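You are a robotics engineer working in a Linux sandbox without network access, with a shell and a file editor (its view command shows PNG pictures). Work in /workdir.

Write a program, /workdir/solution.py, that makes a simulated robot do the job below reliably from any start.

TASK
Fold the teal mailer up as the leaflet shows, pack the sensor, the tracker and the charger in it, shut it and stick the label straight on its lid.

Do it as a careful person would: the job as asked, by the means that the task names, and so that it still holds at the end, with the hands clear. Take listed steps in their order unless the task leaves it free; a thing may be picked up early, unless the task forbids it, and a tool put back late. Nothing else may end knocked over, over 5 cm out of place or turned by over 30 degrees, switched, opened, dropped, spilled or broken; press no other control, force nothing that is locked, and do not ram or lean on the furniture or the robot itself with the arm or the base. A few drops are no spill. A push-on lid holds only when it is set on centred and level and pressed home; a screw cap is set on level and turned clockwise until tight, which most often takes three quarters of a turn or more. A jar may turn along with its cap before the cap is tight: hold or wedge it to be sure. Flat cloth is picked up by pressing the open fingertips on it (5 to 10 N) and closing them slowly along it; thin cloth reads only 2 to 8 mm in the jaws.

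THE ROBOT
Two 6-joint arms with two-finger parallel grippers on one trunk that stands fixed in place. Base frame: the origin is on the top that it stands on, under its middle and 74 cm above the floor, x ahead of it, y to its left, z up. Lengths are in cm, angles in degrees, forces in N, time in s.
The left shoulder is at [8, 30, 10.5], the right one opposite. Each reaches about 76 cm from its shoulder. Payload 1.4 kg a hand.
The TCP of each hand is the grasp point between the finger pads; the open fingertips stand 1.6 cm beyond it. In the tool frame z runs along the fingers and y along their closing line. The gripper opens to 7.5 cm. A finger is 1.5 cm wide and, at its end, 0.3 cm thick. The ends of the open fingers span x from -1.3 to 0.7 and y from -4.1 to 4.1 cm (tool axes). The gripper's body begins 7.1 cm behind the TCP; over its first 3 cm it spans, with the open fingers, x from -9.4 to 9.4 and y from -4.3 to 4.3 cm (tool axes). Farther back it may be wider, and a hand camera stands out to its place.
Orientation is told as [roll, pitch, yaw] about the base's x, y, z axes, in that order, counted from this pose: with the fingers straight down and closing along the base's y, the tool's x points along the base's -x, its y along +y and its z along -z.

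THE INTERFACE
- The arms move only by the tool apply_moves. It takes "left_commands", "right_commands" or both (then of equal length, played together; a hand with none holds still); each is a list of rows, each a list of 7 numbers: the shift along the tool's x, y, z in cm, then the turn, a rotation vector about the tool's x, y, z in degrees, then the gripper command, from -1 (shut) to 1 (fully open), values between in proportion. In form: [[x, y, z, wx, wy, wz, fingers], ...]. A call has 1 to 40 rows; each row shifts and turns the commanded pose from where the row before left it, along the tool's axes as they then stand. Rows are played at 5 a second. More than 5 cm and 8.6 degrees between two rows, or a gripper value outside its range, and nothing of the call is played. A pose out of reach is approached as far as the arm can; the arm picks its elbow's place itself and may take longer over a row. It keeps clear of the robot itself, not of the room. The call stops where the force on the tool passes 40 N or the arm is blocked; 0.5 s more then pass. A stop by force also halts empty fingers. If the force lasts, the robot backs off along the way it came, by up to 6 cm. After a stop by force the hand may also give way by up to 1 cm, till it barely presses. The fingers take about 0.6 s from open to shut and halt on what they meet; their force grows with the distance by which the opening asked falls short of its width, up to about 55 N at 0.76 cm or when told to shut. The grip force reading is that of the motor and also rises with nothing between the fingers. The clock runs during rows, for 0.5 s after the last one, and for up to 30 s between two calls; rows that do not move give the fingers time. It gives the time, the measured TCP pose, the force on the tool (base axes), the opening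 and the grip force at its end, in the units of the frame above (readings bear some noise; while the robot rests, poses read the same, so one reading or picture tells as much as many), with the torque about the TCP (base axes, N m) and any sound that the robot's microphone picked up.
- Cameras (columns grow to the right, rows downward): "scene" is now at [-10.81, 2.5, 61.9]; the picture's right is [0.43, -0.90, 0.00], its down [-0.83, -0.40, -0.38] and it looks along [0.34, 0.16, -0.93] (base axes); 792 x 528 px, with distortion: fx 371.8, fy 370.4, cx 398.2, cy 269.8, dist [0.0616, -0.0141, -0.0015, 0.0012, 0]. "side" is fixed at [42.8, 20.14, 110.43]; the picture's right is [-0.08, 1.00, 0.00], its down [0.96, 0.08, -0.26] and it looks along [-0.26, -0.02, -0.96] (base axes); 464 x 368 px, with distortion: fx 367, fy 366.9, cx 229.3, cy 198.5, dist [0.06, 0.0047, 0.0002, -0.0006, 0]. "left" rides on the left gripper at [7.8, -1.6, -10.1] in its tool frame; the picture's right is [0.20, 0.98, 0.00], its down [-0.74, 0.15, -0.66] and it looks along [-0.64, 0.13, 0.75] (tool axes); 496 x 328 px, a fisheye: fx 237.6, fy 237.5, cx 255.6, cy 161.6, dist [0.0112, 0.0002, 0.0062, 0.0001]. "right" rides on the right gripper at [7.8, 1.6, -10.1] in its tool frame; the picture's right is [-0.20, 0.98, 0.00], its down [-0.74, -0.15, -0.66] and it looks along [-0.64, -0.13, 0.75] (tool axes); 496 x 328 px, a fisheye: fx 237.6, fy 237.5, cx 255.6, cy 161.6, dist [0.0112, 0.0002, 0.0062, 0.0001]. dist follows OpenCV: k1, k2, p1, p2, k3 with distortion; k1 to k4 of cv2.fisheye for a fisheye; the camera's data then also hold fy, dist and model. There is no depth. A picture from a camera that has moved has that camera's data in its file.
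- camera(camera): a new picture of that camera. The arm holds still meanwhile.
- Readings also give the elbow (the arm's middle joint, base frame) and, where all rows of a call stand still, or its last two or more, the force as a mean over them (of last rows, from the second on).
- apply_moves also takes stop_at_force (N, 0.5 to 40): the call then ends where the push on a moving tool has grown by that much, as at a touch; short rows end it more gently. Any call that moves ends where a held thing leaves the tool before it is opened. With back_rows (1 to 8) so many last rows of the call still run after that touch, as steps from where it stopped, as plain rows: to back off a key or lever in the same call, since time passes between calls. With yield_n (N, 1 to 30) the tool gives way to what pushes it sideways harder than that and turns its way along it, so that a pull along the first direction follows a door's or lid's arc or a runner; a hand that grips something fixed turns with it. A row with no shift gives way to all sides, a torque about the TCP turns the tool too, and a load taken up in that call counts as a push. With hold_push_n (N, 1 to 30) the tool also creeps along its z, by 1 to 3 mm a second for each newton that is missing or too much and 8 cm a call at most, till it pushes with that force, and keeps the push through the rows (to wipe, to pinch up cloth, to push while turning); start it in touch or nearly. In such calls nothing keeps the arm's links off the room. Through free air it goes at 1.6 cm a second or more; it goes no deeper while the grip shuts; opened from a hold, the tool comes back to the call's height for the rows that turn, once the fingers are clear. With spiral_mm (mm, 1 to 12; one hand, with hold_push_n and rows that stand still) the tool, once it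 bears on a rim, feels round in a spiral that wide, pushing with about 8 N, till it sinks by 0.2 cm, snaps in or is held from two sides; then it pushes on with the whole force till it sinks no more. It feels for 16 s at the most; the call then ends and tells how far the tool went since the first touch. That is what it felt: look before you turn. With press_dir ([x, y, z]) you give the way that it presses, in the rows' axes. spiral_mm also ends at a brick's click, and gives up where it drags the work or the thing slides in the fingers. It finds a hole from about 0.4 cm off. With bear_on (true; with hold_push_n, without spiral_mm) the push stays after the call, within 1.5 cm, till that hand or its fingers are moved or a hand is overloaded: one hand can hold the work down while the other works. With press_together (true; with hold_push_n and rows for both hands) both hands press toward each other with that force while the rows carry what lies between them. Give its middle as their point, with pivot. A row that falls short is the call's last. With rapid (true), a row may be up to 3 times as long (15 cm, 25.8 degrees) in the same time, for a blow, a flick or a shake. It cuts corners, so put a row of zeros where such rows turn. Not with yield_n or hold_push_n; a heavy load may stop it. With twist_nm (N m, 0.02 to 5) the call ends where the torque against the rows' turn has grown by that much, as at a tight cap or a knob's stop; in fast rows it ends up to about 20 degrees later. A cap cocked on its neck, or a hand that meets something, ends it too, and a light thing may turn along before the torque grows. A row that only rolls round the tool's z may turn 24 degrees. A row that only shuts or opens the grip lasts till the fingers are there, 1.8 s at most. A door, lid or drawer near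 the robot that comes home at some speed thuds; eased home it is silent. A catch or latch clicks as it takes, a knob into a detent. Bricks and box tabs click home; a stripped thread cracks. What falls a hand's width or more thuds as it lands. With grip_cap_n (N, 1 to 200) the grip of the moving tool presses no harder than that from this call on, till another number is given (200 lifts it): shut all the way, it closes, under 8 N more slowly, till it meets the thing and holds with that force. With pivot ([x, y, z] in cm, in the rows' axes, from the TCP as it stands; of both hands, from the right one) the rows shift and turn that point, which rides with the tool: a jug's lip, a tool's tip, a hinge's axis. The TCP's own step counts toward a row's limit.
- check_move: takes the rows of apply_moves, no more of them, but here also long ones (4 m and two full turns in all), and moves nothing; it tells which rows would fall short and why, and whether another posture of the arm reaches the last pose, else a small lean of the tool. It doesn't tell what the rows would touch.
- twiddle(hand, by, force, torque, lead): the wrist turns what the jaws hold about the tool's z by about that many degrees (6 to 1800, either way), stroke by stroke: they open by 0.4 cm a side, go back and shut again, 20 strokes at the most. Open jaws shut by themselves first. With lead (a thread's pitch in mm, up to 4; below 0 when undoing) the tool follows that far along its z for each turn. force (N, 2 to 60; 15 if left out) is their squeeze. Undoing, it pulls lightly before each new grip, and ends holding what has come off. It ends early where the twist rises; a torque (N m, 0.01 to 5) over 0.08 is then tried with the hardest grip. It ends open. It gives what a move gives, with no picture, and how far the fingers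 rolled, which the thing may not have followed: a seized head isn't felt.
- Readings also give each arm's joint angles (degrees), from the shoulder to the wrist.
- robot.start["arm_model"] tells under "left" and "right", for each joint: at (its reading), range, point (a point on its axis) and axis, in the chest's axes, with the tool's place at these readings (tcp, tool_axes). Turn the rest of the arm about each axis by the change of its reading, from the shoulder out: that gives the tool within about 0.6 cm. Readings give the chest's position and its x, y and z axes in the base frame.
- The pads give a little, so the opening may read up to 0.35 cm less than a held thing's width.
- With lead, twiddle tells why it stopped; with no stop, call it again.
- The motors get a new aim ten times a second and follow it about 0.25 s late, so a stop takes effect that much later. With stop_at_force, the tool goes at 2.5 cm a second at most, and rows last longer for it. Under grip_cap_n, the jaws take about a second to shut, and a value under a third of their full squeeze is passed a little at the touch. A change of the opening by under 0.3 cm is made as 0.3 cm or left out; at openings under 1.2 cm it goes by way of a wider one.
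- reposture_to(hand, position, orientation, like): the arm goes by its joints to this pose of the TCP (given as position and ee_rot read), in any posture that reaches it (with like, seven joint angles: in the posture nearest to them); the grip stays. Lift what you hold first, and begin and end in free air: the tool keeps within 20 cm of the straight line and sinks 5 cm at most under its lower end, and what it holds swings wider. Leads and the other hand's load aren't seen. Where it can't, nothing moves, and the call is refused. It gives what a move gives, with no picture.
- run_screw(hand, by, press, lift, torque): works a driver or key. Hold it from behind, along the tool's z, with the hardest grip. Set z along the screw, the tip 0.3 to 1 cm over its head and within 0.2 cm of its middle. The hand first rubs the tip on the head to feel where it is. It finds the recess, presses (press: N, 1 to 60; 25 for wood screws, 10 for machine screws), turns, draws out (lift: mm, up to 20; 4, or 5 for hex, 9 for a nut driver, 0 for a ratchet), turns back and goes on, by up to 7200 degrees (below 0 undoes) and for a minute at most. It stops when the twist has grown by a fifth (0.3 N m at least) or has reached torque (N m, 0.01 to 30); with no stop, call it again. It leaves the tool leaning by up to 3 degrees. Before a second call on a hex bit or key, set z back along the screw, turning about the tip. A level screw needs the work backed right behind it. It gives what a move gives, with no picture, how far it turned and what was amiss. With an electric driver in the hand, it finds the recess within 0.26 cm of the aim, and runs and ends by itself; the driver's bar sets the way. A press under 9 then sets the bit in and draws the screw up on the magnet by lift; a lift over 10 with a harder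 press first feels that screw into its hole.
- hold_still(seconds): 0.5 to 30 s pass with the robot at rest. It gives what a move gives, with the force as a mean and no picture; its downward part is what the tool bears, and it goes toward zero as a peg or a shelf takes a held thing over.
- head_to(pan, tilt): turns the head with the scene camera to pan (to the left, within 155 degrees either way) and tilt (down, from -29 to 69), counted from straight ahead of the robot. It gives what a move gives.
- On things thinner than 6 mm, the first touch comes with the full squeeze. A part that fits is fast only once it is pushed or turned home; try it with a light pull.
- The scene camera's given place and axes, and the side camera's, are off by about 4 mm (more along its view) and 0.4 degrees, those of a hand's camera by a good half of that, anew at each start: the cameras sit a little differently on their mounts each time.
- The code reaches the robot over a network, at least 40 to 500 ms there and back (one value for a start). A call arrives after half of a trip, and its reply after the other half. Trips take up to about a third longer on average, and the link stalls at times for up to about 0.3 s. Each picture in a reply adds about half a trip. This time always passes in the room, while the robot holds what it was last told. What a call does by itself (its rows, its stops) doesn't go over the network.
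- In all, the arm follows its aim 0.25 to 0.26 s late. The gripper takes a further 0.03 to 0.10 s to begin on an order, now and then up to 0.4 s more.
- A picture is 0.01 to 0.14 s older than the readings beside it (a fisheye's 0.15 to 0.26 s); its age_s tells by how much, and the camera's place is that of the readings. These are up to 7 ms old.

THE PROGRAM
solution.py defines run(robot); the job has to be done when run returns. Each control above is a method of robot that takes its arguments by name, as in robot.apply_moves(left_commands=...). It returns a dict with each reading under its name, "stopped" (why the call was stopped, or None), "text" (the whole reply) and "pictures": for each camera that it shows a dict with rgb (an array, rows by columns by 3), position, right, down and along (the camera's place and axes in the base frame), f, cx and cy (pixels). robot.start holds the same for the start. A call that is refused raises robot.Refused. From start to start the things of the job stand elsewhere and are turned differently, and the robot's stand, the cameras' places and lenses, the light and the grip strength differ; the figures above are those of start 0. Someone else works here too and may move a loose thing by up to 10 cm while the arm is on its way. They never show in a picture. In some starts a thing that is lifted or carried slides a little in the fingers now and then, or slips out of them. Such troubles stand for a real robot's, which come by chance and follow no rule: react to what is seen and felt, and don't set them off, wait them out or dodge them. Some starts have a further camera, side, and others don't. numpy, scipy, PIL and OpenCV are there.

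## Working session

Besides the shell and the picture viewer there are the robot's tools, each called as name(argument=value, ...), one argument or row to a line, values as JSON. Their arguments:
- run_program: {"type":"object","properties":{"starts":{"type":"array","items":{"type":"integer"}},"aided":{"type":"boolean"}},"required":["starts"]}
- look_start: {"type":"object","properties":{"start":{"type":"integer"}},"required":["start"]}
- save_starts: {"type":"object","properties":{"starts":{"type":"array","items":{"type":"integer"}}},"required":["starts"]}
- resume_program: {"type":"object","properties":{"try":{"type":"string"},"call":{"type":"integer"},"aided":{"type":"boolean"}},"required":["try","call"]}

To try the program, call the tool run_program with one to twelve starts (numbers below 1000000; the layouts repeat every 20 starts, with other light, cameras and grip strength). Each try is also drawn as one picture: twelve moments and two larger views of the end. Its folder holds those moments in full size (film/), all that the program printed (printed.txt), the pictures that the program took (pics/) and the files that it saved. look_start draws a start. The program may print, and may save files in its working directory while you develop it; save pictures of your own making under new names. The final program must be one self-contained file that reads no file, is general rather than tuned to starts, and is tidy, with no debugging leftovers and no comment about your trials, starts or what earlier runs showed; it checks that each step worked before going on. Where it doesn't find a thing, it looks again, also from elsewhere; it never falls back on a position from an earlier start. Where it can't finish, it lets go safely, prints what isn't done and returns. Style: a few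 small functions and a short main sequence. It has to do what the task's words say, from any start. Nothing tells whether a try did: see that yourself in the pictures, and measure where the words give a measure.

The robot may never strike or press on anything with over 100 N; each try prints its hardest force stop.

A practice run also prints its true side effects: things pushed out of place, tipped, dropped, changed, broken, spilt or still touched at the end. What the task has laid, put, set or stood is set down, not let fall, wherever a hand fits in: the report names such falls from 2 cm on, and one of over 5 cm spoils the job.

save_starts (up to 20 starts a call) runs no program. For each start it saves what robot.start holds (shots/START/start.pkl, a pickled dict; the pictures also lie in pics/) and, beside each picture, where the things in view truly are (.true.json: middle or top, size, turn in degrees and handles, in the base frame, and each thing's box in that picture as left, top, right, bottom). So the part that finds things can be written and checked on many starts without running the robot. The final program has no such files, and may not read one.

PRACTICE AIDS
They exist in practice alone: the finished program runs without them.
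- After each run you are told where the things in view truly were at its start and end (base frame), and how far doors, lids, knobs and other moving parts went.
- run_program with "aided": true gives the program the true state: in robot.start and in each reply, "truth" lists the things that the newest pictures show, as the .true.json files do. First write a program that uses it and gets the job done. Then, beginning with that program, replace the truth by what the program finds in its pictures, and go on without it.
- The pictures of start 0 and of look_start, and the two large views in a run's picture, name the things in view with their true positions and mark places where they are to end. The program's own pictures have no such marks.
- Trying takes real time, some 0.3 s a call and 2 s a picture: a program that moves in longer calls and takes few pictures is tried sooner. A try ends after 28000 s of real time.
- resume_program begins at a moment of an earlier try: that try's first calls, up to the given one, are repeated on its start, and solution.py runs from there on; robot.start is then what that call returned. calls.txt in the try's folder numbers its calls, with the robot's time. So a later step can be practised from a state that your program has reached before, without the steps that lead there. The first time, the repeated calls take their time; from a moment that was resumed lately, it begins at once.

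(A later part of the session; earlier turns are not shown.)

```bash
cd /workdir; cut -c1-220 runs/053_start69/log.txt | grep -v truth | awk '/== 5\.3|== 6\./{f=1} f' | head -120
```

```text
== 5.3 the tuck flap does not stay be call 374 t 827.5 cpu 68
  F 377 label scene [17.1 51.1 -2.4] err [ 0.2  0.  -0.4] z 7.5 tilt 0 
grip right 0 [ 0.    0.17 -0.98] 1 1
  l 380 839.5 [1.2] [ 26.9   1.8 -43.1] err [-0.4 -0.2  0.9]
    pinch 0.22
    387 849.0  r aim [ 29.  -10.6   3. ] err [0.1 0.1 0.2] [ 0. -0.  0.] F [-1.  2.  3.] w 0.22
  L 390 855.6 [1.5] [ 25.9  -5.7 -54.9] err [-0.4 -0.1  0.1] lid -37/-38? tuck 70/74
  F 391 sensor scene [ 20.9 -32.4  98.7] err [-0.3 -0.1 -0.3] z 0.9 tilt 0 
  F 394 sensor right [ 20.7 -31.9  99.8] err [-0.5  0.4  0.8] z 0.9 tilt 0 
    396 869.7 sensor r aim [ 20.7 -31.9   0.5] err [-0.2 -0.1 -0.1] [-0.  0. -0.] F [-2. -0.  4.] w 4.42
  L 399 872.4 [1.5] [ 25.9  -5.7 -54.7] err [-0.4 -0.1  0.3] lid -37/-38? tuck 70/74
    405 889.0 down r aim [29.9 -2.4  0.8] err [-0.1 -0.1  0.2] [-0.  0. -0.] F [ 1. -1.  8.] w 4.42
  L 409 900.2 [6.4, 6.4, 6.3, 6.2] [ 25.9  -5.6 -54.4] err [-0.4 -0.   0.6] lid -36/-39? tuck 71/74
  F 410 sensor scene None true [29.7, -2.4, 1.2] 125.0 z 1.2 tilt 0 
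== 6.1 the sensor is not in the maile call 411 t 906.0 cpu 81
  F 412 charger scene [ 29.7 -28.1  -0.3] err [-0.2 -0.1 -0.3] z 0.9 tilt 0 
  F 415 charger right None true [29.9, -28.0, 0.9] 0.0 z 0.9 tilt 0 
    417 917.4 charger r aim [ 29.7 -28.1   0.5] err [-0.1  0.1 -0.1] [-0.  0. -0.] F [-1. -1.  4.] w 4.31
  L 420 920.1 [6.1, 6.1, 5.6, 5.4] [ 25.9  -5.6 -54.7] err [-0.4 -0.   0.3] lid -36/-39? tuck 71/74?
    426 933.4 down r aim [21.4 -8.3  0.8] err [-0.1  0.2  0.5] [ 1.  0. -0.] F [ 2. -0.  8.] w 4.31
  L 430 944.3 [7.4, 6.5, 7.1, 6.7] [ 25.8  -5.7 -54.4] err [-0.4 -0.1  0.6] lid -36/-39? tuck 71/74
  F 431 charger scene None true [21.0, -8.4, 1.2] 126.0 z 1.2 tilt 0 
== 6.2 the charger is not in the mail call 432 t 950.6 cpu 92
  F 433 tracker scene [ 30.5 -35.3  -2.6] err [ 0.2 -0.3 -1.6] z 0.9 tilt 0 
  F 436 tracker right [ 29.8 -35.   -1.1] err [-0.5  0.  -0.1] z 0.9 tilt 0 
    438 961.6 tracker r aim [ 29.8 -35.    0.5] err [0.  0.1 0.1] [0. 0. 0.] F [-0. -0.  5.] w 3.89
  L 441 964.4 [6.8, 6.9, 6.5, 7.0] [ 25.8  -5.7 -54.2] err [-0.4 -0.1  0.8] lid -36/-39? tuck 70/74 (wing- 91/82)
     ! 442 971.5 stopped: stopped in row 17 (right hand): the held thing left the tool; the commanded pose is now th heard: thud, thud
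Starting this step again: the tracker is not in the fingers.
  L 446 984.7 [7.2, 7.2, 6.3, 6.3] [ 25.8  -5.7 -54.3] err [-0.4 -0.1  0.7] lid -36/-39? tuck 71/74
  AGAIN 2 the tracker is not in the mailer
  F 447 tracker scene None true [125.2, -47.2, -72.0] 166.0 z -72.0 tilt 90 
  F 449 tracker right None true [125.2, -47.2, -72.0] 166.0 z -72.0 tilt 90 
  F 451 tracker right None true [125.2, -47.2, -72.0] 166.0 z -72.0 tilt 90 
  F 453 tracker right None true [125.2, -47.2, -72.0] 166.0 z -72.0 tilt 90 
Starting this step again: the tracker is not to be seen.
  L 455 1019.6 [6.2, 6.2, 5.8, 6.4] [ 25.8  -5.7 -54.4] err [-0.4 -0.1  0.6] lid -36/-39? tuck 70/74
  AGAIN 3 the tracker is not in the mailer
  F 456 tracker scene None true [125.2, -47.2, -72.0] 166.0 z -72.0 tilt 90 
  F 458 tracker right None true [125.2, -47.2, -72.0] 166.0 z -72.0 tilt 90 
  F 460 tracker right None true [125.2, -47.2, -72.0] 166.0 z -72.0 tilt 90 
  F 462 tracker right None true [125.2, -47.2, -72.0] 166.0 z -72.0 tilt 90 
Starting this step again: the tracker is not to be seen.
  L 464 1051.0 [5.5, 5.4, 6.0, 5.6] [ 25.8  -5.7 -54.3] err [-0.4 -0.1  0.7] lid -37/-39? tuck 70/74
  AGAIN 4 the tracker is not in the mailer
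  F 465 tracker scene None true [125.2, -47.2, -72.0] 166.0 z -72.0 tilt 90 
  F 467 tracker right None true [125.2, -47.2, -72.0] 166.0 z -72.0 tilt 90 
  F 469 tracker right None true [125.2, -47.2, -72.0] 166.0 z -72.0 tilt 90 
  F 471 tracker right None true [125.2, -47.2, -72.0] 166.0 z -72.0 tilt 90 
Starting this step again: the tracker is not to be seen.
  L 473 1082.2 [5.9, 6.5, 6.8, 6.9] [ 25.7  -5.7 -54.4] err [-0.5 -0.1  0.6] lid -36/-39? tuck 70/74
  AGAIN 5 the tracker is not in the mailer
  F 474 tracker scene None true [125.2, -47.2, -72.0] 166.0 z -72.0 tilt 90 
  F 476 tracker right None true [125.2, -47.2, -72.0] 166.0 z -72.0 tilt 90 
  F 478 tracker right None true [125.2, -47.2, -72.0] 166.0 z -72.0 tilt 90 
  F 480 tracker right None true [125.2, -47.2, -72.0] 166.0 z -72.0 tilt 90 
Starting this step again: the tracker is not to be seen.
  L 482 1113.2 [7.1, 7.1, 6.4, 6.6] [ 25.8  -5.7 -54.2] err [-0.4 -0.1  0.8] lid -36/-39? tuck 70/74
STUCK Stuck('the tracker is not in the mailer') 482
```

```bash
cd /workdir; cat dev/tr.py; sed -n '436,446p' runs/053_start69/calls.txt | cut -c1-400; ls runs/053_start69; tail -20 runs/053_start69/printed.txt | cut -c1-300
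```

```text
"""tr.py RUN_startN from to [arms] : per call trace in the box frame"""
import sys,pickle,numpy as np
from fold import *
np.set_printoptions(precision=1,suppress=True,linewidth=220)
T=pickle.load(open(f'/workdir/runs/{sys.argv[1]}/trace.pkl','rb'))
for n,t,who,cut,box,A in T:
    if int(sys.argv[2])<=n<=int(sys.argv[3]):
        B=Frame(*box); out=[]
        for a in sys.argv[4] if len(sys.argv)>4 else 'lr':
            d=A['left' if a=='l' else 'right']; p,R=d['pose']
            out.append(f"{a} {B.local(d['aim']['p'])} e{B.axes.T@(p-d['aim']['p'])} {np.degrees(np.linalg.norm(turn_of(R@d['aim']['R'].T))):.0f}o F{(B.axes.T@d['force']).round().astype(int)} w{d['gap']:.1f}")
        print(' '.join(f"{n} {t} {'/'.join(w for w in who[1:4] if w not in ('move','<lambda>','counted'))} {' '.join(out)} {cut[:30]}".replace('[ ','[').split()))
436 956.8 s camera
437 958.8 s apply_moves
438 961.6 s apply_moves
439 963.0 s apply_moves
440 964.4 s apply_moves
441 964.4 s camera
442 971.5 s apply_moves
443 974.6 s apply_moves
444 977.0 s apply_moves
445 984.7 s apply_moves
446 984.8 s camera
calls.txt
ck_1_0.mark
ck_1_0.pkl
ck_1_1.mark
ck_1_1.pkl
ck_1_2.mark
ck_1_2.pkl
ck_1_3.mark
ck_1_3.pkl
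ck_2_1.mark
ck_2_1.pkl
ck_2_2.mark
ck_2_2.pkl
ck_3_1.mark
ck_3_1.pkl
ck_3_2.mark
ck_3_2.pkl
ck_4_1.mark
ck_4_1.pkl
ck_4_2.mark
ck_4_2.pkl
ck_5_1.mark
ck_5_1.pkl
ck_5_2.mark
ck_5_2.pkl
ck_5_3.mark
ck_5_3.pkl
ck_6_1.mark
ck_6_1.pkl
ck_6_2.mark
ck_6_2.pkl
film
film.png
fit_0016.jpg
fit_0033.jpg
fit_0049.jpg
fit_0059.jpg
fit_0075.jpg
fit_0079.jpg
fit_0083.jpg
fit_0085.jpg
fit_0089.jpg
fit_0091.jpg
fit_0108.jpg
fit_0111.jpg
fit_0123.jpg
fit_0125.jpg
fit_0144.jpg
fit_0147.jpg
fit_0155.jpg
fit_0157.jpg
fit_0180.jpg
fit_0183.jpg
fit_0206.jpg
fit_0209.jpg
fit_0241.jpg
fit_0244.jpg
fit_0255.jpg
fit_0257.jpg
fit_0296.jpg
fit_0300.jpg
fit_0311.jpg
fit_0313.jpg
fit_0318.jpg
fit_0329.jpg
fit_0332.jpg
fit_0343.jpg
fit_0345.jpg
fit_0349.jpg
fit_0360.jpg
fit_0363.jpg
fit_0373.jpg
fit_0380.jpg
fit_0390.jpg
fit_0399.jpg
fit_0409.jpg
fit_0420.jpg
fit_0430.jpg
fit_0441.jpg
fit_0446.jpg
fit_0455.jpg
fit_0464.jpg
fit_0473.jpg
fit_0482.jpg
log.pkl
log.txt
pics
printed.txt
solution.py
trace.pkl
```

```bash
cd /workdir; cat dev/core.py
```

```text
import re
from contextlib import suppress

import cv2
import numpy as np
from scipy.ndimage import map_coordinates
from scipy.optimize import least_squares
from scipy.spatial import cKDTree
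from scipy.spatial.transform import Rotation

X, Y, Z = np.eye(3)
DOWN = np.diag([-1.0, 1.0, -1.0])
TIP = np.array([-0.15, 0.0, 1.6])
JOINTS = [0, 1, 3, 4, 5, 6]
STIFFNESS = np.array([80.0, 80.0, 80.0, 10.0, 10.0, 10.0])
FRICTION = np.radians([0.35, 0.85, 0.95, 0.8, 0.9, 0.8])
SAG = np.radians([0, 0.003, 0.008, 0.04, 0.075, 0.02])
OPEN = 7.5
HULL = np.array([(x, y * s, z) for s in (-1, 1) for x, y, z in
                 [(9.4, 2.9, -11.3), (9.4, 2.9, -14.1), (-9.4, 4.3, -7.2), (0.8, 4.3, -7.2), (-7.7, 3.3, -19.0)]])
BALLS = np.array([(8.0, 1.7, -12.8, 1.9), (3.4, 1.0, -11.7, 1.7), (-4.3, 0, -12.0, 3.0), (-4.3, 0, -16.3, 3.1),
                  (-6.5, 0, -20.4, 3.8)] + [(x, y, -8.2, 1.7) for x in (-8.5, -4.3, 0.0) for y in (-4.6, 0, 4.6)])
FINGER = np.array([(0, 0, -0.8, 0.9), (-0.7, 0, -2.6, 1.4), (-2.0, 0, -4.5, 2.3)])
LINKS = np.maximum(0, 1 - np.abs(np.r_[4, np.linspace(3, 1, 15), 0][:, None] - np.arange(6)))
UPPER_ARM = 8
MAST = np.array([(0, 0, 0), (-10.8, 0, 62)])


class Stuck(Exception):
    """A step could not be done."""


def unit(v):
    v = np.asarray(v, float)
    return v / np.linalg.norm(v)


def spin(w):
    return cv2.Rodrigues(np.asarray(w, float))[0]


def turn(axis, degrees):
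    return spin(unit(axis) * np.radians(degrees))


def turn_of(R):
    return cv2.Rodrigues(R)[0].ravel()


def off_segment(points, a, b):
    share = np.clip(np.sum((points - a) * (b - a), -1) / np.sum((b - a) ** 2, -1), 0, 1)
    return np.linalg.norm(points - a - share[..., None] * (b - a), axis=-1)


def hand(yaw, tilt=0.0, roll=0.0):
    """Tool axes: heading, fingers tilted toward the heading, then leaned to its left."""
    return turn(Z, yaw) @ turn(X, roll) @ turn(Y, -tilt) @ DOWN


def pointing(along, camera):
    """Tool axes with the fingers along one direction and the camera's side toward another."""
    z = unit(along)
    y = unit(np.cross(z, camera))
    return np.c_[np.cross(y, z), y, z]


class Aim:
    """Where the fingertips should be, with the opening and the force they should exert."""

    def __init__(self, p, R, gap=0.0, force=(0, 0, 0)):
        self.p, self.R, self.gap, self.force = np.asarray(p, float), R, gap, np.asarray(force, float)

    def but(self, by=(0, 0, 0), **changes):
        fields = {"p": self.p + by, "R": self.R, "gap": self.gap, "force": self.force}
        return Aim(**{**fields, **changes})

    def toward(self, other, t):
        R = spin(turn_of(other.R @ self.R.T) * t) @ self.R
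        return Aim(self.p + (other.p - self.p) * t, R, self.gap + (other.gap - self.gap) * t,
                   self.force + (other.force - self.force) * t)


class Arm:
    """Kinematics of one arm, with the joint zero errors and the friction of its soft joints."""

    def __init__(self, start, name):
        model, chest = start["arm_model"][name], np.array([0.0, 0.0, 10.5])
        self.name, self.side = name, 1 if name == "left" else -1
        self.home = np.radians(model["at"])[JOINTS]
        self.limits = np.radians(model["range"])[JOINTS]
        self.points = np.array(model["point"])[JOINTS] + chest
        self.axes = np.array([unit(model["axis"][j]) for j in JOINTS])
        self.crosses = np.cross(np.eye(3), self.axes[:, None])
        self.tool = Rotation.from_matrix(np.array(model["tool_axes"]).T).as_matrix()
        self.tip = np.array(model["tcp"]) + chest + self.tool @ TIP
        self.zero, self.mount, self.base = np.zeros(6), np.zeros(6), np.zeros(3)
        self.trim, self.way = np.zeros(6), np.zeros(6)
        self.read(start)
        self.sent, self.goal, self.aim = self.told, self.bent(), Aim(*self.pose(), OPEN)

    def chain(self, q):
        """Fingertip, tool axes, joint places and joint axes for one set of joint angles or a stack of them."""
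        R, t, points, axes = np.eye(3), np.zeros(3), [], []
        for point, axis, cross, angle in zip(self.points, self.axes, self.crosses, np.moveaxis(q - self.home, -1, 0)):
            turned = R @ (np.eye(3) + np.multiply.outer(np.sin(angle), cross) + np.multiply.outer(1 - np.cos(angle), cross @ cross))
            t, R = t + (R - turned) @ point, turned
            points.append(R @ point + t)
            axes.append(R @ axis)
        return R @ self.tip + t, R @ self.tool, np.stack(points, -2), np.stack(axes, -2)

    def forward(self, q):
        p, R, points, axes = self.chain(q)
        return p, R, np.vstack([np.cross(axes, p - points).T, 15 * axes.T])

    def balls(self, q, gap=0.0):
        """Centres and radii of balls that fill the hand and, after these, the arm from its wrist to its foot."""
        p, R, points, _ = self.chain(q)
        held = np.vstack([BALLS * (1, -self.side, 1, 1), FINGER + (0, gap / 2, 0, 0), FINGER - (0, gap / 2, 0, 0)])
        centres = [p[..., None, :] + held[:, :3] @ np.swapaxes(R, -1, -2), LINKS @ points]
        return np.concatenate(centres, -2), np.r_[held[:, 3], np.full(len(LINKS), 4.5)]

    def body(self):
        """Balls that cover the whole arm as it stands, with its foot and plate."""
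        centres, radii = self.balls(self.bent(), self.gap)
        return np.vstack([centres, self.points[0] * (1, 1, 0) + [-7 * self.side * Y, Z, 9 * self.side * Y]]), np.r_[radii, 3, 4.5, 6]

    def clearance(self, q):
        """How far the hand keeps from its own arm and from the mast."""
        (centres, radii), points = self.balls(q), self.chain(q)[2][..., None, :]
        centres, radii, foot = centres[..., :-len(LINKS), :], radii[:-len(LINKS)], self.points[0]
        gaps = [off_segment(centres, foot - 10 * Z, foot + 5.5 * Z) - 5, off_segment(centres, points[..., 1, :, :], points[..., 2, :, :]) - 4.8,
                off_segment(centres, *MAST) - 3.3, np.linalg.norm(centres + 3 * Z, axis=-1) - 7.5]
        return (np.min(gaps, 0) - radii).min(-1)

    def inverse(self, p, R, q, margin=0.0):
        low, high = (self.limits + self.zero[:, None] + np.radians([margin, -margin])).T
        for _ in range(60):
            at, axes, jacobian = self.forward(q)
            error = np.r_[p - at, 15 * turn_of(R @ axes.T)]
            if np.linalg.norm(error) < 0.005:
                break
            weight = np.array([1, 1, 1, 0.3, 0.3, 0.3])
            free = np.ones(6)
            for _ in range(2):
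                J = jacobian * weight[:, None] * free
                step = J.T @ np.linalg.solve(J @ J.T + 0.05 * np.eye(6), error * weight)
                free = free * ~(((q <= low) & (step < 0)) | ((q >= high) & (step > 0)))
            if np.abs(step).max() < 1e-4:
                break
            q = np.clip(q + step * min(1, 0.3 / np.abs(step).max()), low, high)
        return q, np.linalg.norm(error)

    def read(self, reply):
        self.q = np.radians(reply[self.name + "_joint angles"])[JOINTS]
        R = Rotation.from_euler("xyz", reply[self.name + "_ee_rot"], degrees=True).as_matrix() @ DOWN
        self.told = (np.array(reply[self.name + "_position"]) + R @ TIP, R)
        self.gap = reply[self.name + "_gripper_width"]
        self.force = np.array(reply[self.name + "_ft_force"])  # DEV

    def laden(self):
        return self.aim.gap == 0 and self.gap > 3

    def sag(self, q):
        """How far the weight of the hand bends each joint beyond what its motor reads."""
        _, R, jacobian = self.forward(q)
        return -SAG * (jacobian[2] + np.cross(-11 * R[:, 2], Z) @ jacobian[3:] / 15)

    def bent(self):
        return self.q + self.zero + self.sag(self.q)

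    def pose(self):
        p, R, _ = self.forward(self.bent())
        return p + self.base, R

    def solve(self, aim, margin=1.5):
        return self.inverse(aim.p - self.base, aim.R, self.goal, margin)

    def posture(self, aim, margin=3.0):
        """Joint angles for an aim, wherever the arm is now, and by how much they miss it."""
        seed = self.home.copy()
        seed[0] = self.axes[0, 2] * np.arctan2(*(aim.p - 12 * aim.R[:, 2] - self.points[0])[1::-1])
        seed[5] -= self.axes[5] @ self.tool[:, 2] * turn_of(aim.R.T @ self.forward(seed)[1])[2]
        return self.inverse(aim.p - self.base, aim.R, seed, margin)

    def room(self, aim):
        """The hand's clearance at an aim; there is none if it does not get there or meets the table."""
        q, miss = self.posture(aim)
        return -np.inf if miss > 0.1 or (aim.p + HULL @ aim.R.T)[:, 2].min() < 0.7 else self.clearance(q)

    def reaches(self, aims, room=0.7):
        return all(self.room(aim) > room for aim in aims)

    def swing(self, aim, obstacles):
        """Joint angles on the way to an aim, by three way points that are bred until the path keeps clear and a load keeps low."""
        end, gap, tree, dice = self.posture(aim)[0], max(aim.gap, self.gap), cKDTree(obstacles), np.random.default_rng(0)

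        def paths(vias, count):
            knots = np.linspace(self.goal, end, 5) + np.pad(vias, ((0, 0), (1, 1), (0, 0)))
            blend = np.maximum(0, 1 - np.abs(np.linspace(0, 4, count + 1)[:, None] - np.arange(5)))
            return np.clip(blend @ knots, *(self.limits + self.zero[:, None] + np.radians([3, -3])).T)

        def costs(qs):
            centres, radii = self.balls(qs, gap)
            centres, radii = centres[..., :-UPPER_ARM, :] + self.base, radii[:-UPPER_ARM]
            rooms = np.min([tree.query(centres, distance_upper_bound=8)[0], centres[..., 2], centres[..., 0] + 8], 0) - radii
            moved = np.linalg.norm(np.gradient(centres, axis=1), axis=-1)
            crowded = (np.maximum(0, 3.5 - rooms) ** 3 * moved).sum(-1) + 5 * np.maximum(0, 3 - self.clearance(qs)) ** 3 * moved.mean(-1)
            if self.laden():
                tips = self.chain(qs)[0][..., ::2]
                crowded += (np.maximum(0, tips - np.maximum(tips[:, :1], tips[:, -1:]) - 1.5) ** 2).sum(-1) * 20 * moved.mean(-1)
            return crowded.sum(1) + 8 * np.linalg.norm(np.diff(qs, axis=1), axis=-1).sum(1)

        high = self.posture(Aim((42, 30 * self.side, 30), hand(0, 40)))[0]
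        bulge = (high - np.linspace(self.goal, end, 5)[1:4]) * (0, 1, 1, 1, 1, 0)
        vias = np.multiply.outer(np.linspace(0, 1.2, 7), bulge)
        for spread in np.geomspace(0.25, 0.04, 9):
            best = vias[np.argsort(costs(paths(vias, 32)))[:4]]
            vias = np.vstack([best, np.repeat(best, 9, 0) + dice.normal(0, spread, (36, 3, 6)) * (dice.random((36, 3, 6)) < 0.4)])
        return paths(best[:1], 4 * int(np.degrees(np.abs(end - self.goal).max()) / 24 + 2))[0, 1:]

    def resync(self):
        """Go on from where the arm stands, after the robot has set its command there."""
        self.sent, self.goal, self.aim = self.told, self.bent(), Aim(*self.pose(), self.aim.gap)

    def command(self, aim):
        """The pose to send so that the hand comes to lie at the aim and exerts its force."""
        goal, _ = self.solve(aim)
        self.worst = max(getattr(self, 'worst', 0), self.solve(aim)[1])  # DEV
        self.way = np.clip(self.way + (goal - self.goal) / np.radians(0.15), -1, 1)
        self.goal, self.aim = goal, aim
        load = self.forward(goal)[2][:3].T @ aim.force / 100 / STIFFNESS
        q = goal - self.zero - self.sag(goal) + self.way * FRICTION + self.trim + load
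        self.cmd = q  # DEV
        return self.forward(np.clip(q, *(self.limits + np.radians([0.3, -0.3])).T))[:2]

    def row(self, pose, share):
        """The row that takes the command by this share of its way to the pose."""
        (p0, R0), (p1, R1) = self.sent, pose
        R = R0 @ spin(turn_of(R0.T @ R1) * share)
        self.sent = (p0 - R0 @ TIP) * (1 - share) + (p1 - R1 @ TIP) * share + R @ TIP, R
        return row_between((p0, R0), self.sent, self.aim.gap)


def row_between(a, b, gap):
    shift = a[1].T @ (b[0] - b[1] @ TIP - a[0]) + TIP
    return np.r_[shift, np.degrees(turn_of(a[1].T @ b[1])), np.clip(2 * gap / OPEN - 1, -1, 1)].tolist()


def steps(a, b, stride, swing):
    return int(np.ceil(max(1e-6, np.linalg.norm(a[0] - b[0]) / stride, np.degrees(np.linalg.norm(turn_of(a[1].T @ b[1]))) / swing)))


class Rig:
    """Both arms and their motion."""

    def __init__(self, robot):
        self.robot, self.clicks = robot, 0
        self.arms = self.left, self.right = Arm(robot.start, "left"), Arm(robot.start, "right")

    def obstacles(self):
        """Points that a swinging hand keeps away from."""
        return np.linspace(*MAST, 30)

    def note(self, reply):
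        """Take in a reply's readings, and tell why the call was cut short, if it was."""
        self.clicks += str(reply.get("heard")).count("click")
        short = " ".join(f"{name}: {reply[name]}" for name in reply if "out of reach" in name)
        for arm in self.arms:
            arm.read(reply)
            if reply["stopped"]:
                arm.resync()
            elif f"{arm.name} hand" in short:
                self.anchor(arm, reply)
        return reply["stopped"] or short

    def wait(self, seconds):
        self.note(self.robot.hold_still(seconds=seconds))

    def anchor(self, arm, reply):
        """Tell an arm whose command is not known to stay where this reply shows it."""
        position, orientation, like = (reply[f"{arm.name}_{reading}"] for reading in ("position", "ee_rot", "joint angles"))
        with suppress(self.robot.Refused):
            self.robot.reposture_to(hand=arm.name, position=position, orientation=orientation, like=like)
        arm.read(reply)
        arm.resync()

    def play(self, ticks):
        """Send the arms through these aims, a row or more for each; tells how many were begun, and what cut it."""
        rows = []
        for count, tick in enumerate(ticks, 1):
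            poses = {arm: arm.command(aim) for arm, aim in tick.items()}
            for left in range(max(steps(arm.sent, pose, 4.6, 8.5) for arm, pose in poses.items()), 0, -1):
                rows.append((count, {arm: (arm.row(pose, 1 / left), arm.sent, arm.goal, arm.aim) for arm, pose in poses.items()}))
        for arm in ticks[0]:  # DEV
            if arm.worst > 0.3: print('     ? IK', arm.name, round(arm.worst, 1), np.degrees(arm.goal).round())  # DEV
            arm.worst = 0  # DEV
        for first in range(0, len(rows), 40):
            chunk = rows[first:first + 40]
            try:
                reply = self.robot.apply_moves(**{f"{arm.name}_commands": [row[arm][0] for _, row in chunk] for arm in ticks[0]})
            except self.robot.Refused as why:
                print('  REFUSED', why, [(a.name, np.round([row[a][0] for _, row in chunk], 2).tolist()) for a in ticks[0]])  # DEV
                reply = self.robot.hold_still(seconds=0.5)
                for arm in self.arms:
                    self.anchor(arm, reply)
                off = [sum(np.linalg.norm(arm.aim.p - state[3].p) for arm, state in states.items()) for _, states in chunk]
                return chunk[np.argmin(off)][0], f"the call broke off: {why}"
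            last = re.search(r"row (\d+)", reply["stopped"] or " ".join(reply[name] for name in reply if "out of reach" in name))
            begun, states = chunk[min(int(last[1]), len(chunk)) - 1 if last else -1]
            for arm, state in states.items():
                _, arm.sent, arm.goal, arm.aim = state
            cut = self.note(reply)
            if cut:
                return begun, cut
        return len(ticks), None

    def move(self, paths, speed=15.0, rest=0):
        """Lead each arm through its list of aims, in step with the other, at speed cm/s."""
        paths = {arm: [arm.aim] + (path if isinstance(path, list) else [path]) for arm, path in paths.items()}
        pressing = {arm: arm.aim for arm in self.arms if arm.aim.force.any()}
        ticks = []
        for k in range(1, max(map(len, paths.values()))):
            legs = {arm: (path[min(k - 1, len(path) - 1)], path[min(k, len(path) - 1)]) for arm, path in paths.items()}
            count = max(max(steps((a.p, a.R), (b.p, b.R), speed / 5, 7.0), int(np.linalg.norm(b.force - a.force) / 4)) for a, b in legs.values())
            ticks += [{arm: a.toward(b, i / count) for arm, (a, b) in legs.items()} for i in range(1, count + 1)]
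        ticks += ticks[-1:] * rest
        for cuts in range(9):
            begun, cut = self.play(ticks)
            if not cut or ("out of reach" in cut and begun == len(ticks)):
                return
            if not re.search("left the tool|out of reach|broke off", cut):
                break
            ticks = [{**pressing, **tick} for tick in ticks[min(begun + cuts // 3, len(ticks) - 1):]]
        raise Stuck(f"the arm was held up ({cut})")

    def travel(self, aims, tolerance=0.5):
        """Swing the arms by their joints to these aims."""
        others = [centres + radii[:, None] * way for centres, radii in (arm.body() for arm in self.arms if arm not in aims) for way in (X, Y, Z, -X, -Y, -Z)]
        swings = {arm: arm.swing(aim, np.vstack([self.obstacles(), *others])) for arm, aim in aims.items()}
        for arm in aims:
            arm.trim = np.zeros(6)
        self.move({arm: [Aim(p + arm.base, R, aims[arm].gap) for p, R, _ in map(arm.forward, qs)] for arm, qs in swings.items()}, 20, 1)
        self.settle(list(aims), tolerance, 2)

    def allows(self, arm, aim):
        """Whether the robot's own guard lets the hand come down to an aim and stray a little about it."""
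        strays = [aim.but(by=by) for by in (7 * Z, -0.5 * Z, X, Y, -X, -Y)]
        qs = [*np.linspace(arm.goal, arm.posture(strays[0])[0], 7)[1:-1], *(arm.posture(stray)[0] for stray in strays)]
        poses = [arm.sent] + [arm.forward(q - arm.zero - arm.sag(q))[:2] for q in qs]
        rows = [row_between(a, b, aim.gap) for a, b in zip(poses, poses[1:])]
        short = re.search(r"short: row ([\d, ]+)", self.robot.check_move(**{f"{arm.name}_commands": rows})["text"])
        return not short or int(short[1].split(",")[-1]) <= 5

    def guide(self, arm, aims, speed=8.0, drift=(0, 0, 0)):
        """Go through the aims one by one, making up for the lag, but not where the hand presses hard."""
        for aim in aims:
            self.move({arm: aim.but(by=drift)}, speed)
            lag = aim.p - arm.pose()[0]
            if np.linalg.norm(aim.force) > 7:
                lag -= unit(aim.force) * (unit(aim.force) @ lag)
            drift = np.clip(drift + 0.7 * lag, -2.5, 2.5)
        return drift

    def settle(self, arms, tolerance=0.2, tries=3):
        """In free air, trim the commands until the joints stand at their goals."""
        for _ in range(tries):
            off = [arm for arm in arms if np.linalg.norm(arm.forward(arm.bent())[0] - arm.forward(arm.goal)[0]) > tolerance]
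            if not off:
                return
            for arm in off:
                error = arm.goal - arm.bent()
                short = (error * arm.way > 0) | (np.abs(error) < np.radians(0.15))
                arm.trim = np.clip(arm.trim + np.where(short, error, 0.5 * error), -0.02, 0.02)
                arm.way = np.where(short, arm.way, np.sign(error))
            self.move({arm: arm.aim for arm in off}, rest=1)

    def lift(self, *arms, by=8.0, gap=None):
        """Take the force off and go straight up."""
        loose = {arm: arm.aim.but(force=(0, 0, 0), gap=arm.aim.gap if gap is None else gap) for arm in arms}
        self.move({arm: [aim, aim, aim.but(by=by * Z)] for arm, aim in loose.items()})

    def aside(self, *arms):
        """Take the hands out of the way and out of the picture."""
        for _ in range(3):
            aims = {arm: Aim((33, 34 * arm.side, 13), hand(0, 10), arm.aim.gap) for arm in arms or self.arms}
            aims = {arm: aim for arm, aim in aims.items() if np.linalg.norm(arm.aim.p - aim.p) > 1}
            if not aims:
                return
            with suppress(Stuck):
                self.travel(aims, np.inf)

    def let_go(self):
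        """Set down what a hand carries, loosen the grips and draw back from the work."""
        for arm in self.arms:
            here = Aim(*arm.pose(), arm.aim.gap)
            if arm.laden():
                here = here.but(p=(*here.p[:2], 0.7))
            loose = here.but(gap=min(OPEN, arm.gap + 2))
            back = loose.but(by=-3 * loose.R[:, 2])
            if here.p[2] < 12.5 or arm.aim.force.any():
                with suppress(Stuck):
                    self.move({arm: [here, loose, loose, loose, back, back.but(by=max(2, 10 - back.p[2]) * Z)]}, speed=8)
```

```bash
cd /workdir; cat dev/job.py
```

```text
from find import *

SURVEY = [(((25, 19, 11), (-85, 25, 0)), ((25, 2, 11), (90, 25, 0))),
          (((35, 17, 7), (-100, 30, -10)), ((34, 0, 8), (105, 35, 20))),
          (((36, 14, 10), (-120, 20, 15)), ((37, -2, 12), (125, 25, 0))),
          (((22, 22, 10), (-75, 5, 0)), ((15, 3, 12), (90, 20, -10)))]


class Job(Rig):
    """The robot with its eyes, and what it knows of the table and the mailer."""

    def __init__(self, robot):
        super().__init__(robot)
        self.scene_error, self.edge, self.box, self.feeder = np.zeros(6), None, None, np.zeros((0, 3))
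        self.folds, self.captive, self.pan, self.strokes = {}, set(), None, 0

    def obstacles(self):
        return np.vstack([super().obstacles(), self.feeder, *([surface(self.box, self.folds)] if self.box else [])])

    def picture(self, arm=None, pan=0):
        """A new picture from a hand, or from the head turned that far to the left."""
        if not arm and pan != self.pan:
            self.pan = pan
            self.note(self.robot.head_to(pan=pan, tilt=69 - abs(pan) / 5))
        name = arm.name if arm else "scene"
        return View(self.robot.camera(camera=name)["pictures"][name])

    def view(self, arm=None, pan=0):
        """A new picture with the camera's true place."""
        view = self.picture(arm, pan)
        view.place, view.axes = hand_camera(arm, view, arm.q) if arm else shifted(view.place, view.axes, self.scene_error)
        return view

    def plan(self, middle, reach, level=0.0, arm=None, pan=0):
        plan = Plan(self.view(arm, pan), middle, reach, level, 0.15 if arm else 0.2)
        for balls in (self.left.body(), self.right.body(), (np.linspace(*MAST, 20)[:8], np.full(8, 3.5))):
            plan.hide(*balls)
        return plan

    def peer(self, arm, spot):
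        """Bring a hand's camera to look straight down at a spot."""
        aims = [Aim(spot + R @ (11, -2.3 * arm.side, -10), R, OPEN) for heading in range(-180, 180, 15) for R in [hand(heading, -30)]]
        self.travel({arm: max(aims, key=arm.room)})

    def glimpse(self, loose, pan=0):
        plan = self.plan((self.box.x, self.box.y), 36, pan=pan)
        plan.hide_dark()
        found = find_mailer(plan, self.box, self.folds, loose)
        self.compare(found, plan, loose)  # DEV
        return found

    def look(self):
        """Find where the mailer lies and how its loose creases stand."""
        for pan in (0, 15, -15):
            if pan:
                self.aside()
            found = self.glimpse([name for name in self.folds if name not in self.captive], pan)
            if found:
                self.box, self.folds = found[0], {**self.folds, **found[1]}
                return
        raise Stuck("the mailer is not to be seen")

    def moved(self):
        """The mailer's new pose, if a glimpse past the hands shows that it has one."""
        found = self.glimpse([])
        return found[0] if found and self.box.differs(found[0], 1.8, 10) else None

    def hover(self, aims):
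        """Swing the hands to these aims over the mailer, and make sure that it still lies there."""
        self.travel(aims)
        if self.moved():
            raise Stuck("the mailer has been moved")

    def find(self, name):
        """Search the table for a thing: from the head, then from over the table with a hand."""
        for spot in (None, (26, -8, 3), (12, -14, 3), (28, -30, 3)):
            if spot:
                self.peer(self.right, spot)
            thing = find_thing(name, self.plan((17, -8), 38, SIZES[name][2], spot and self.right))
            self.compare_thing(name, thing, spot and self.right)  # DEV
            if thing:
                return thing
        raise Stuck(f"the {name} is not to be seen")

    def insist(self, act, done, failure, tries=3):
        """Act, clear the hands and look, until the outcome is as it should be."""
        for _ in range(tries):
            try:
                act()
            except Stuck as why:
                print(f"Starting this step again: {why}.")
                self.let_go()
                failed = True
            else:
                failed = False
            self.aside()
            self.look()
            if not failed and done():
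                return
        raise Stuck(failure)


def first_reached(arm, choices, room=0.7):
    for path in choices:
        if arm.reaches(path, room):
            return path
    raise Stuck(f"the {arm.name} hand cannot reach its place")


def survey(job):
    """Learn the errors of arms and cameras from the flat blank, and find the table's edge."""
    for _ in range(3):
        scene, shots = job.picture(), []
        pose = find_flat(scene)
        if pose is None:
            job.aside()
            continue
        for pair in SURVEY:
            job.move({arm: Aim(p, hand(*angles), OPEN) for arm, (p, angles) in zip(job.arms, pair)}, rest=2)
            shots += [(arm, job.picture(arm), arm.q) for arm in job.arms]
        job.aside()
        fit, misses = calibrate(job.arms, scene, shots, pose)
        for arm in job.arms:
            arm.goal, arm.aim = arm.bent(), Aim(*arm.pose(), OPEN)
        job.scene_error, job.box = fit[3:9], Frame(*fit[:3])
        job.look()
        print(fit[:9], fit[9:15], fit[24:30], np.mean(np.abs(misses) < 0.008))  # DEV
        if not job.box.differs(Frame(*fit[:3]), 0.6, 2) and np.mean(np.abs(misses) < 0.008) > 0.5:
            job.edge = find_edge(job.view())
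            return
    raise Stuck("the flat mailer could not be made out")
```

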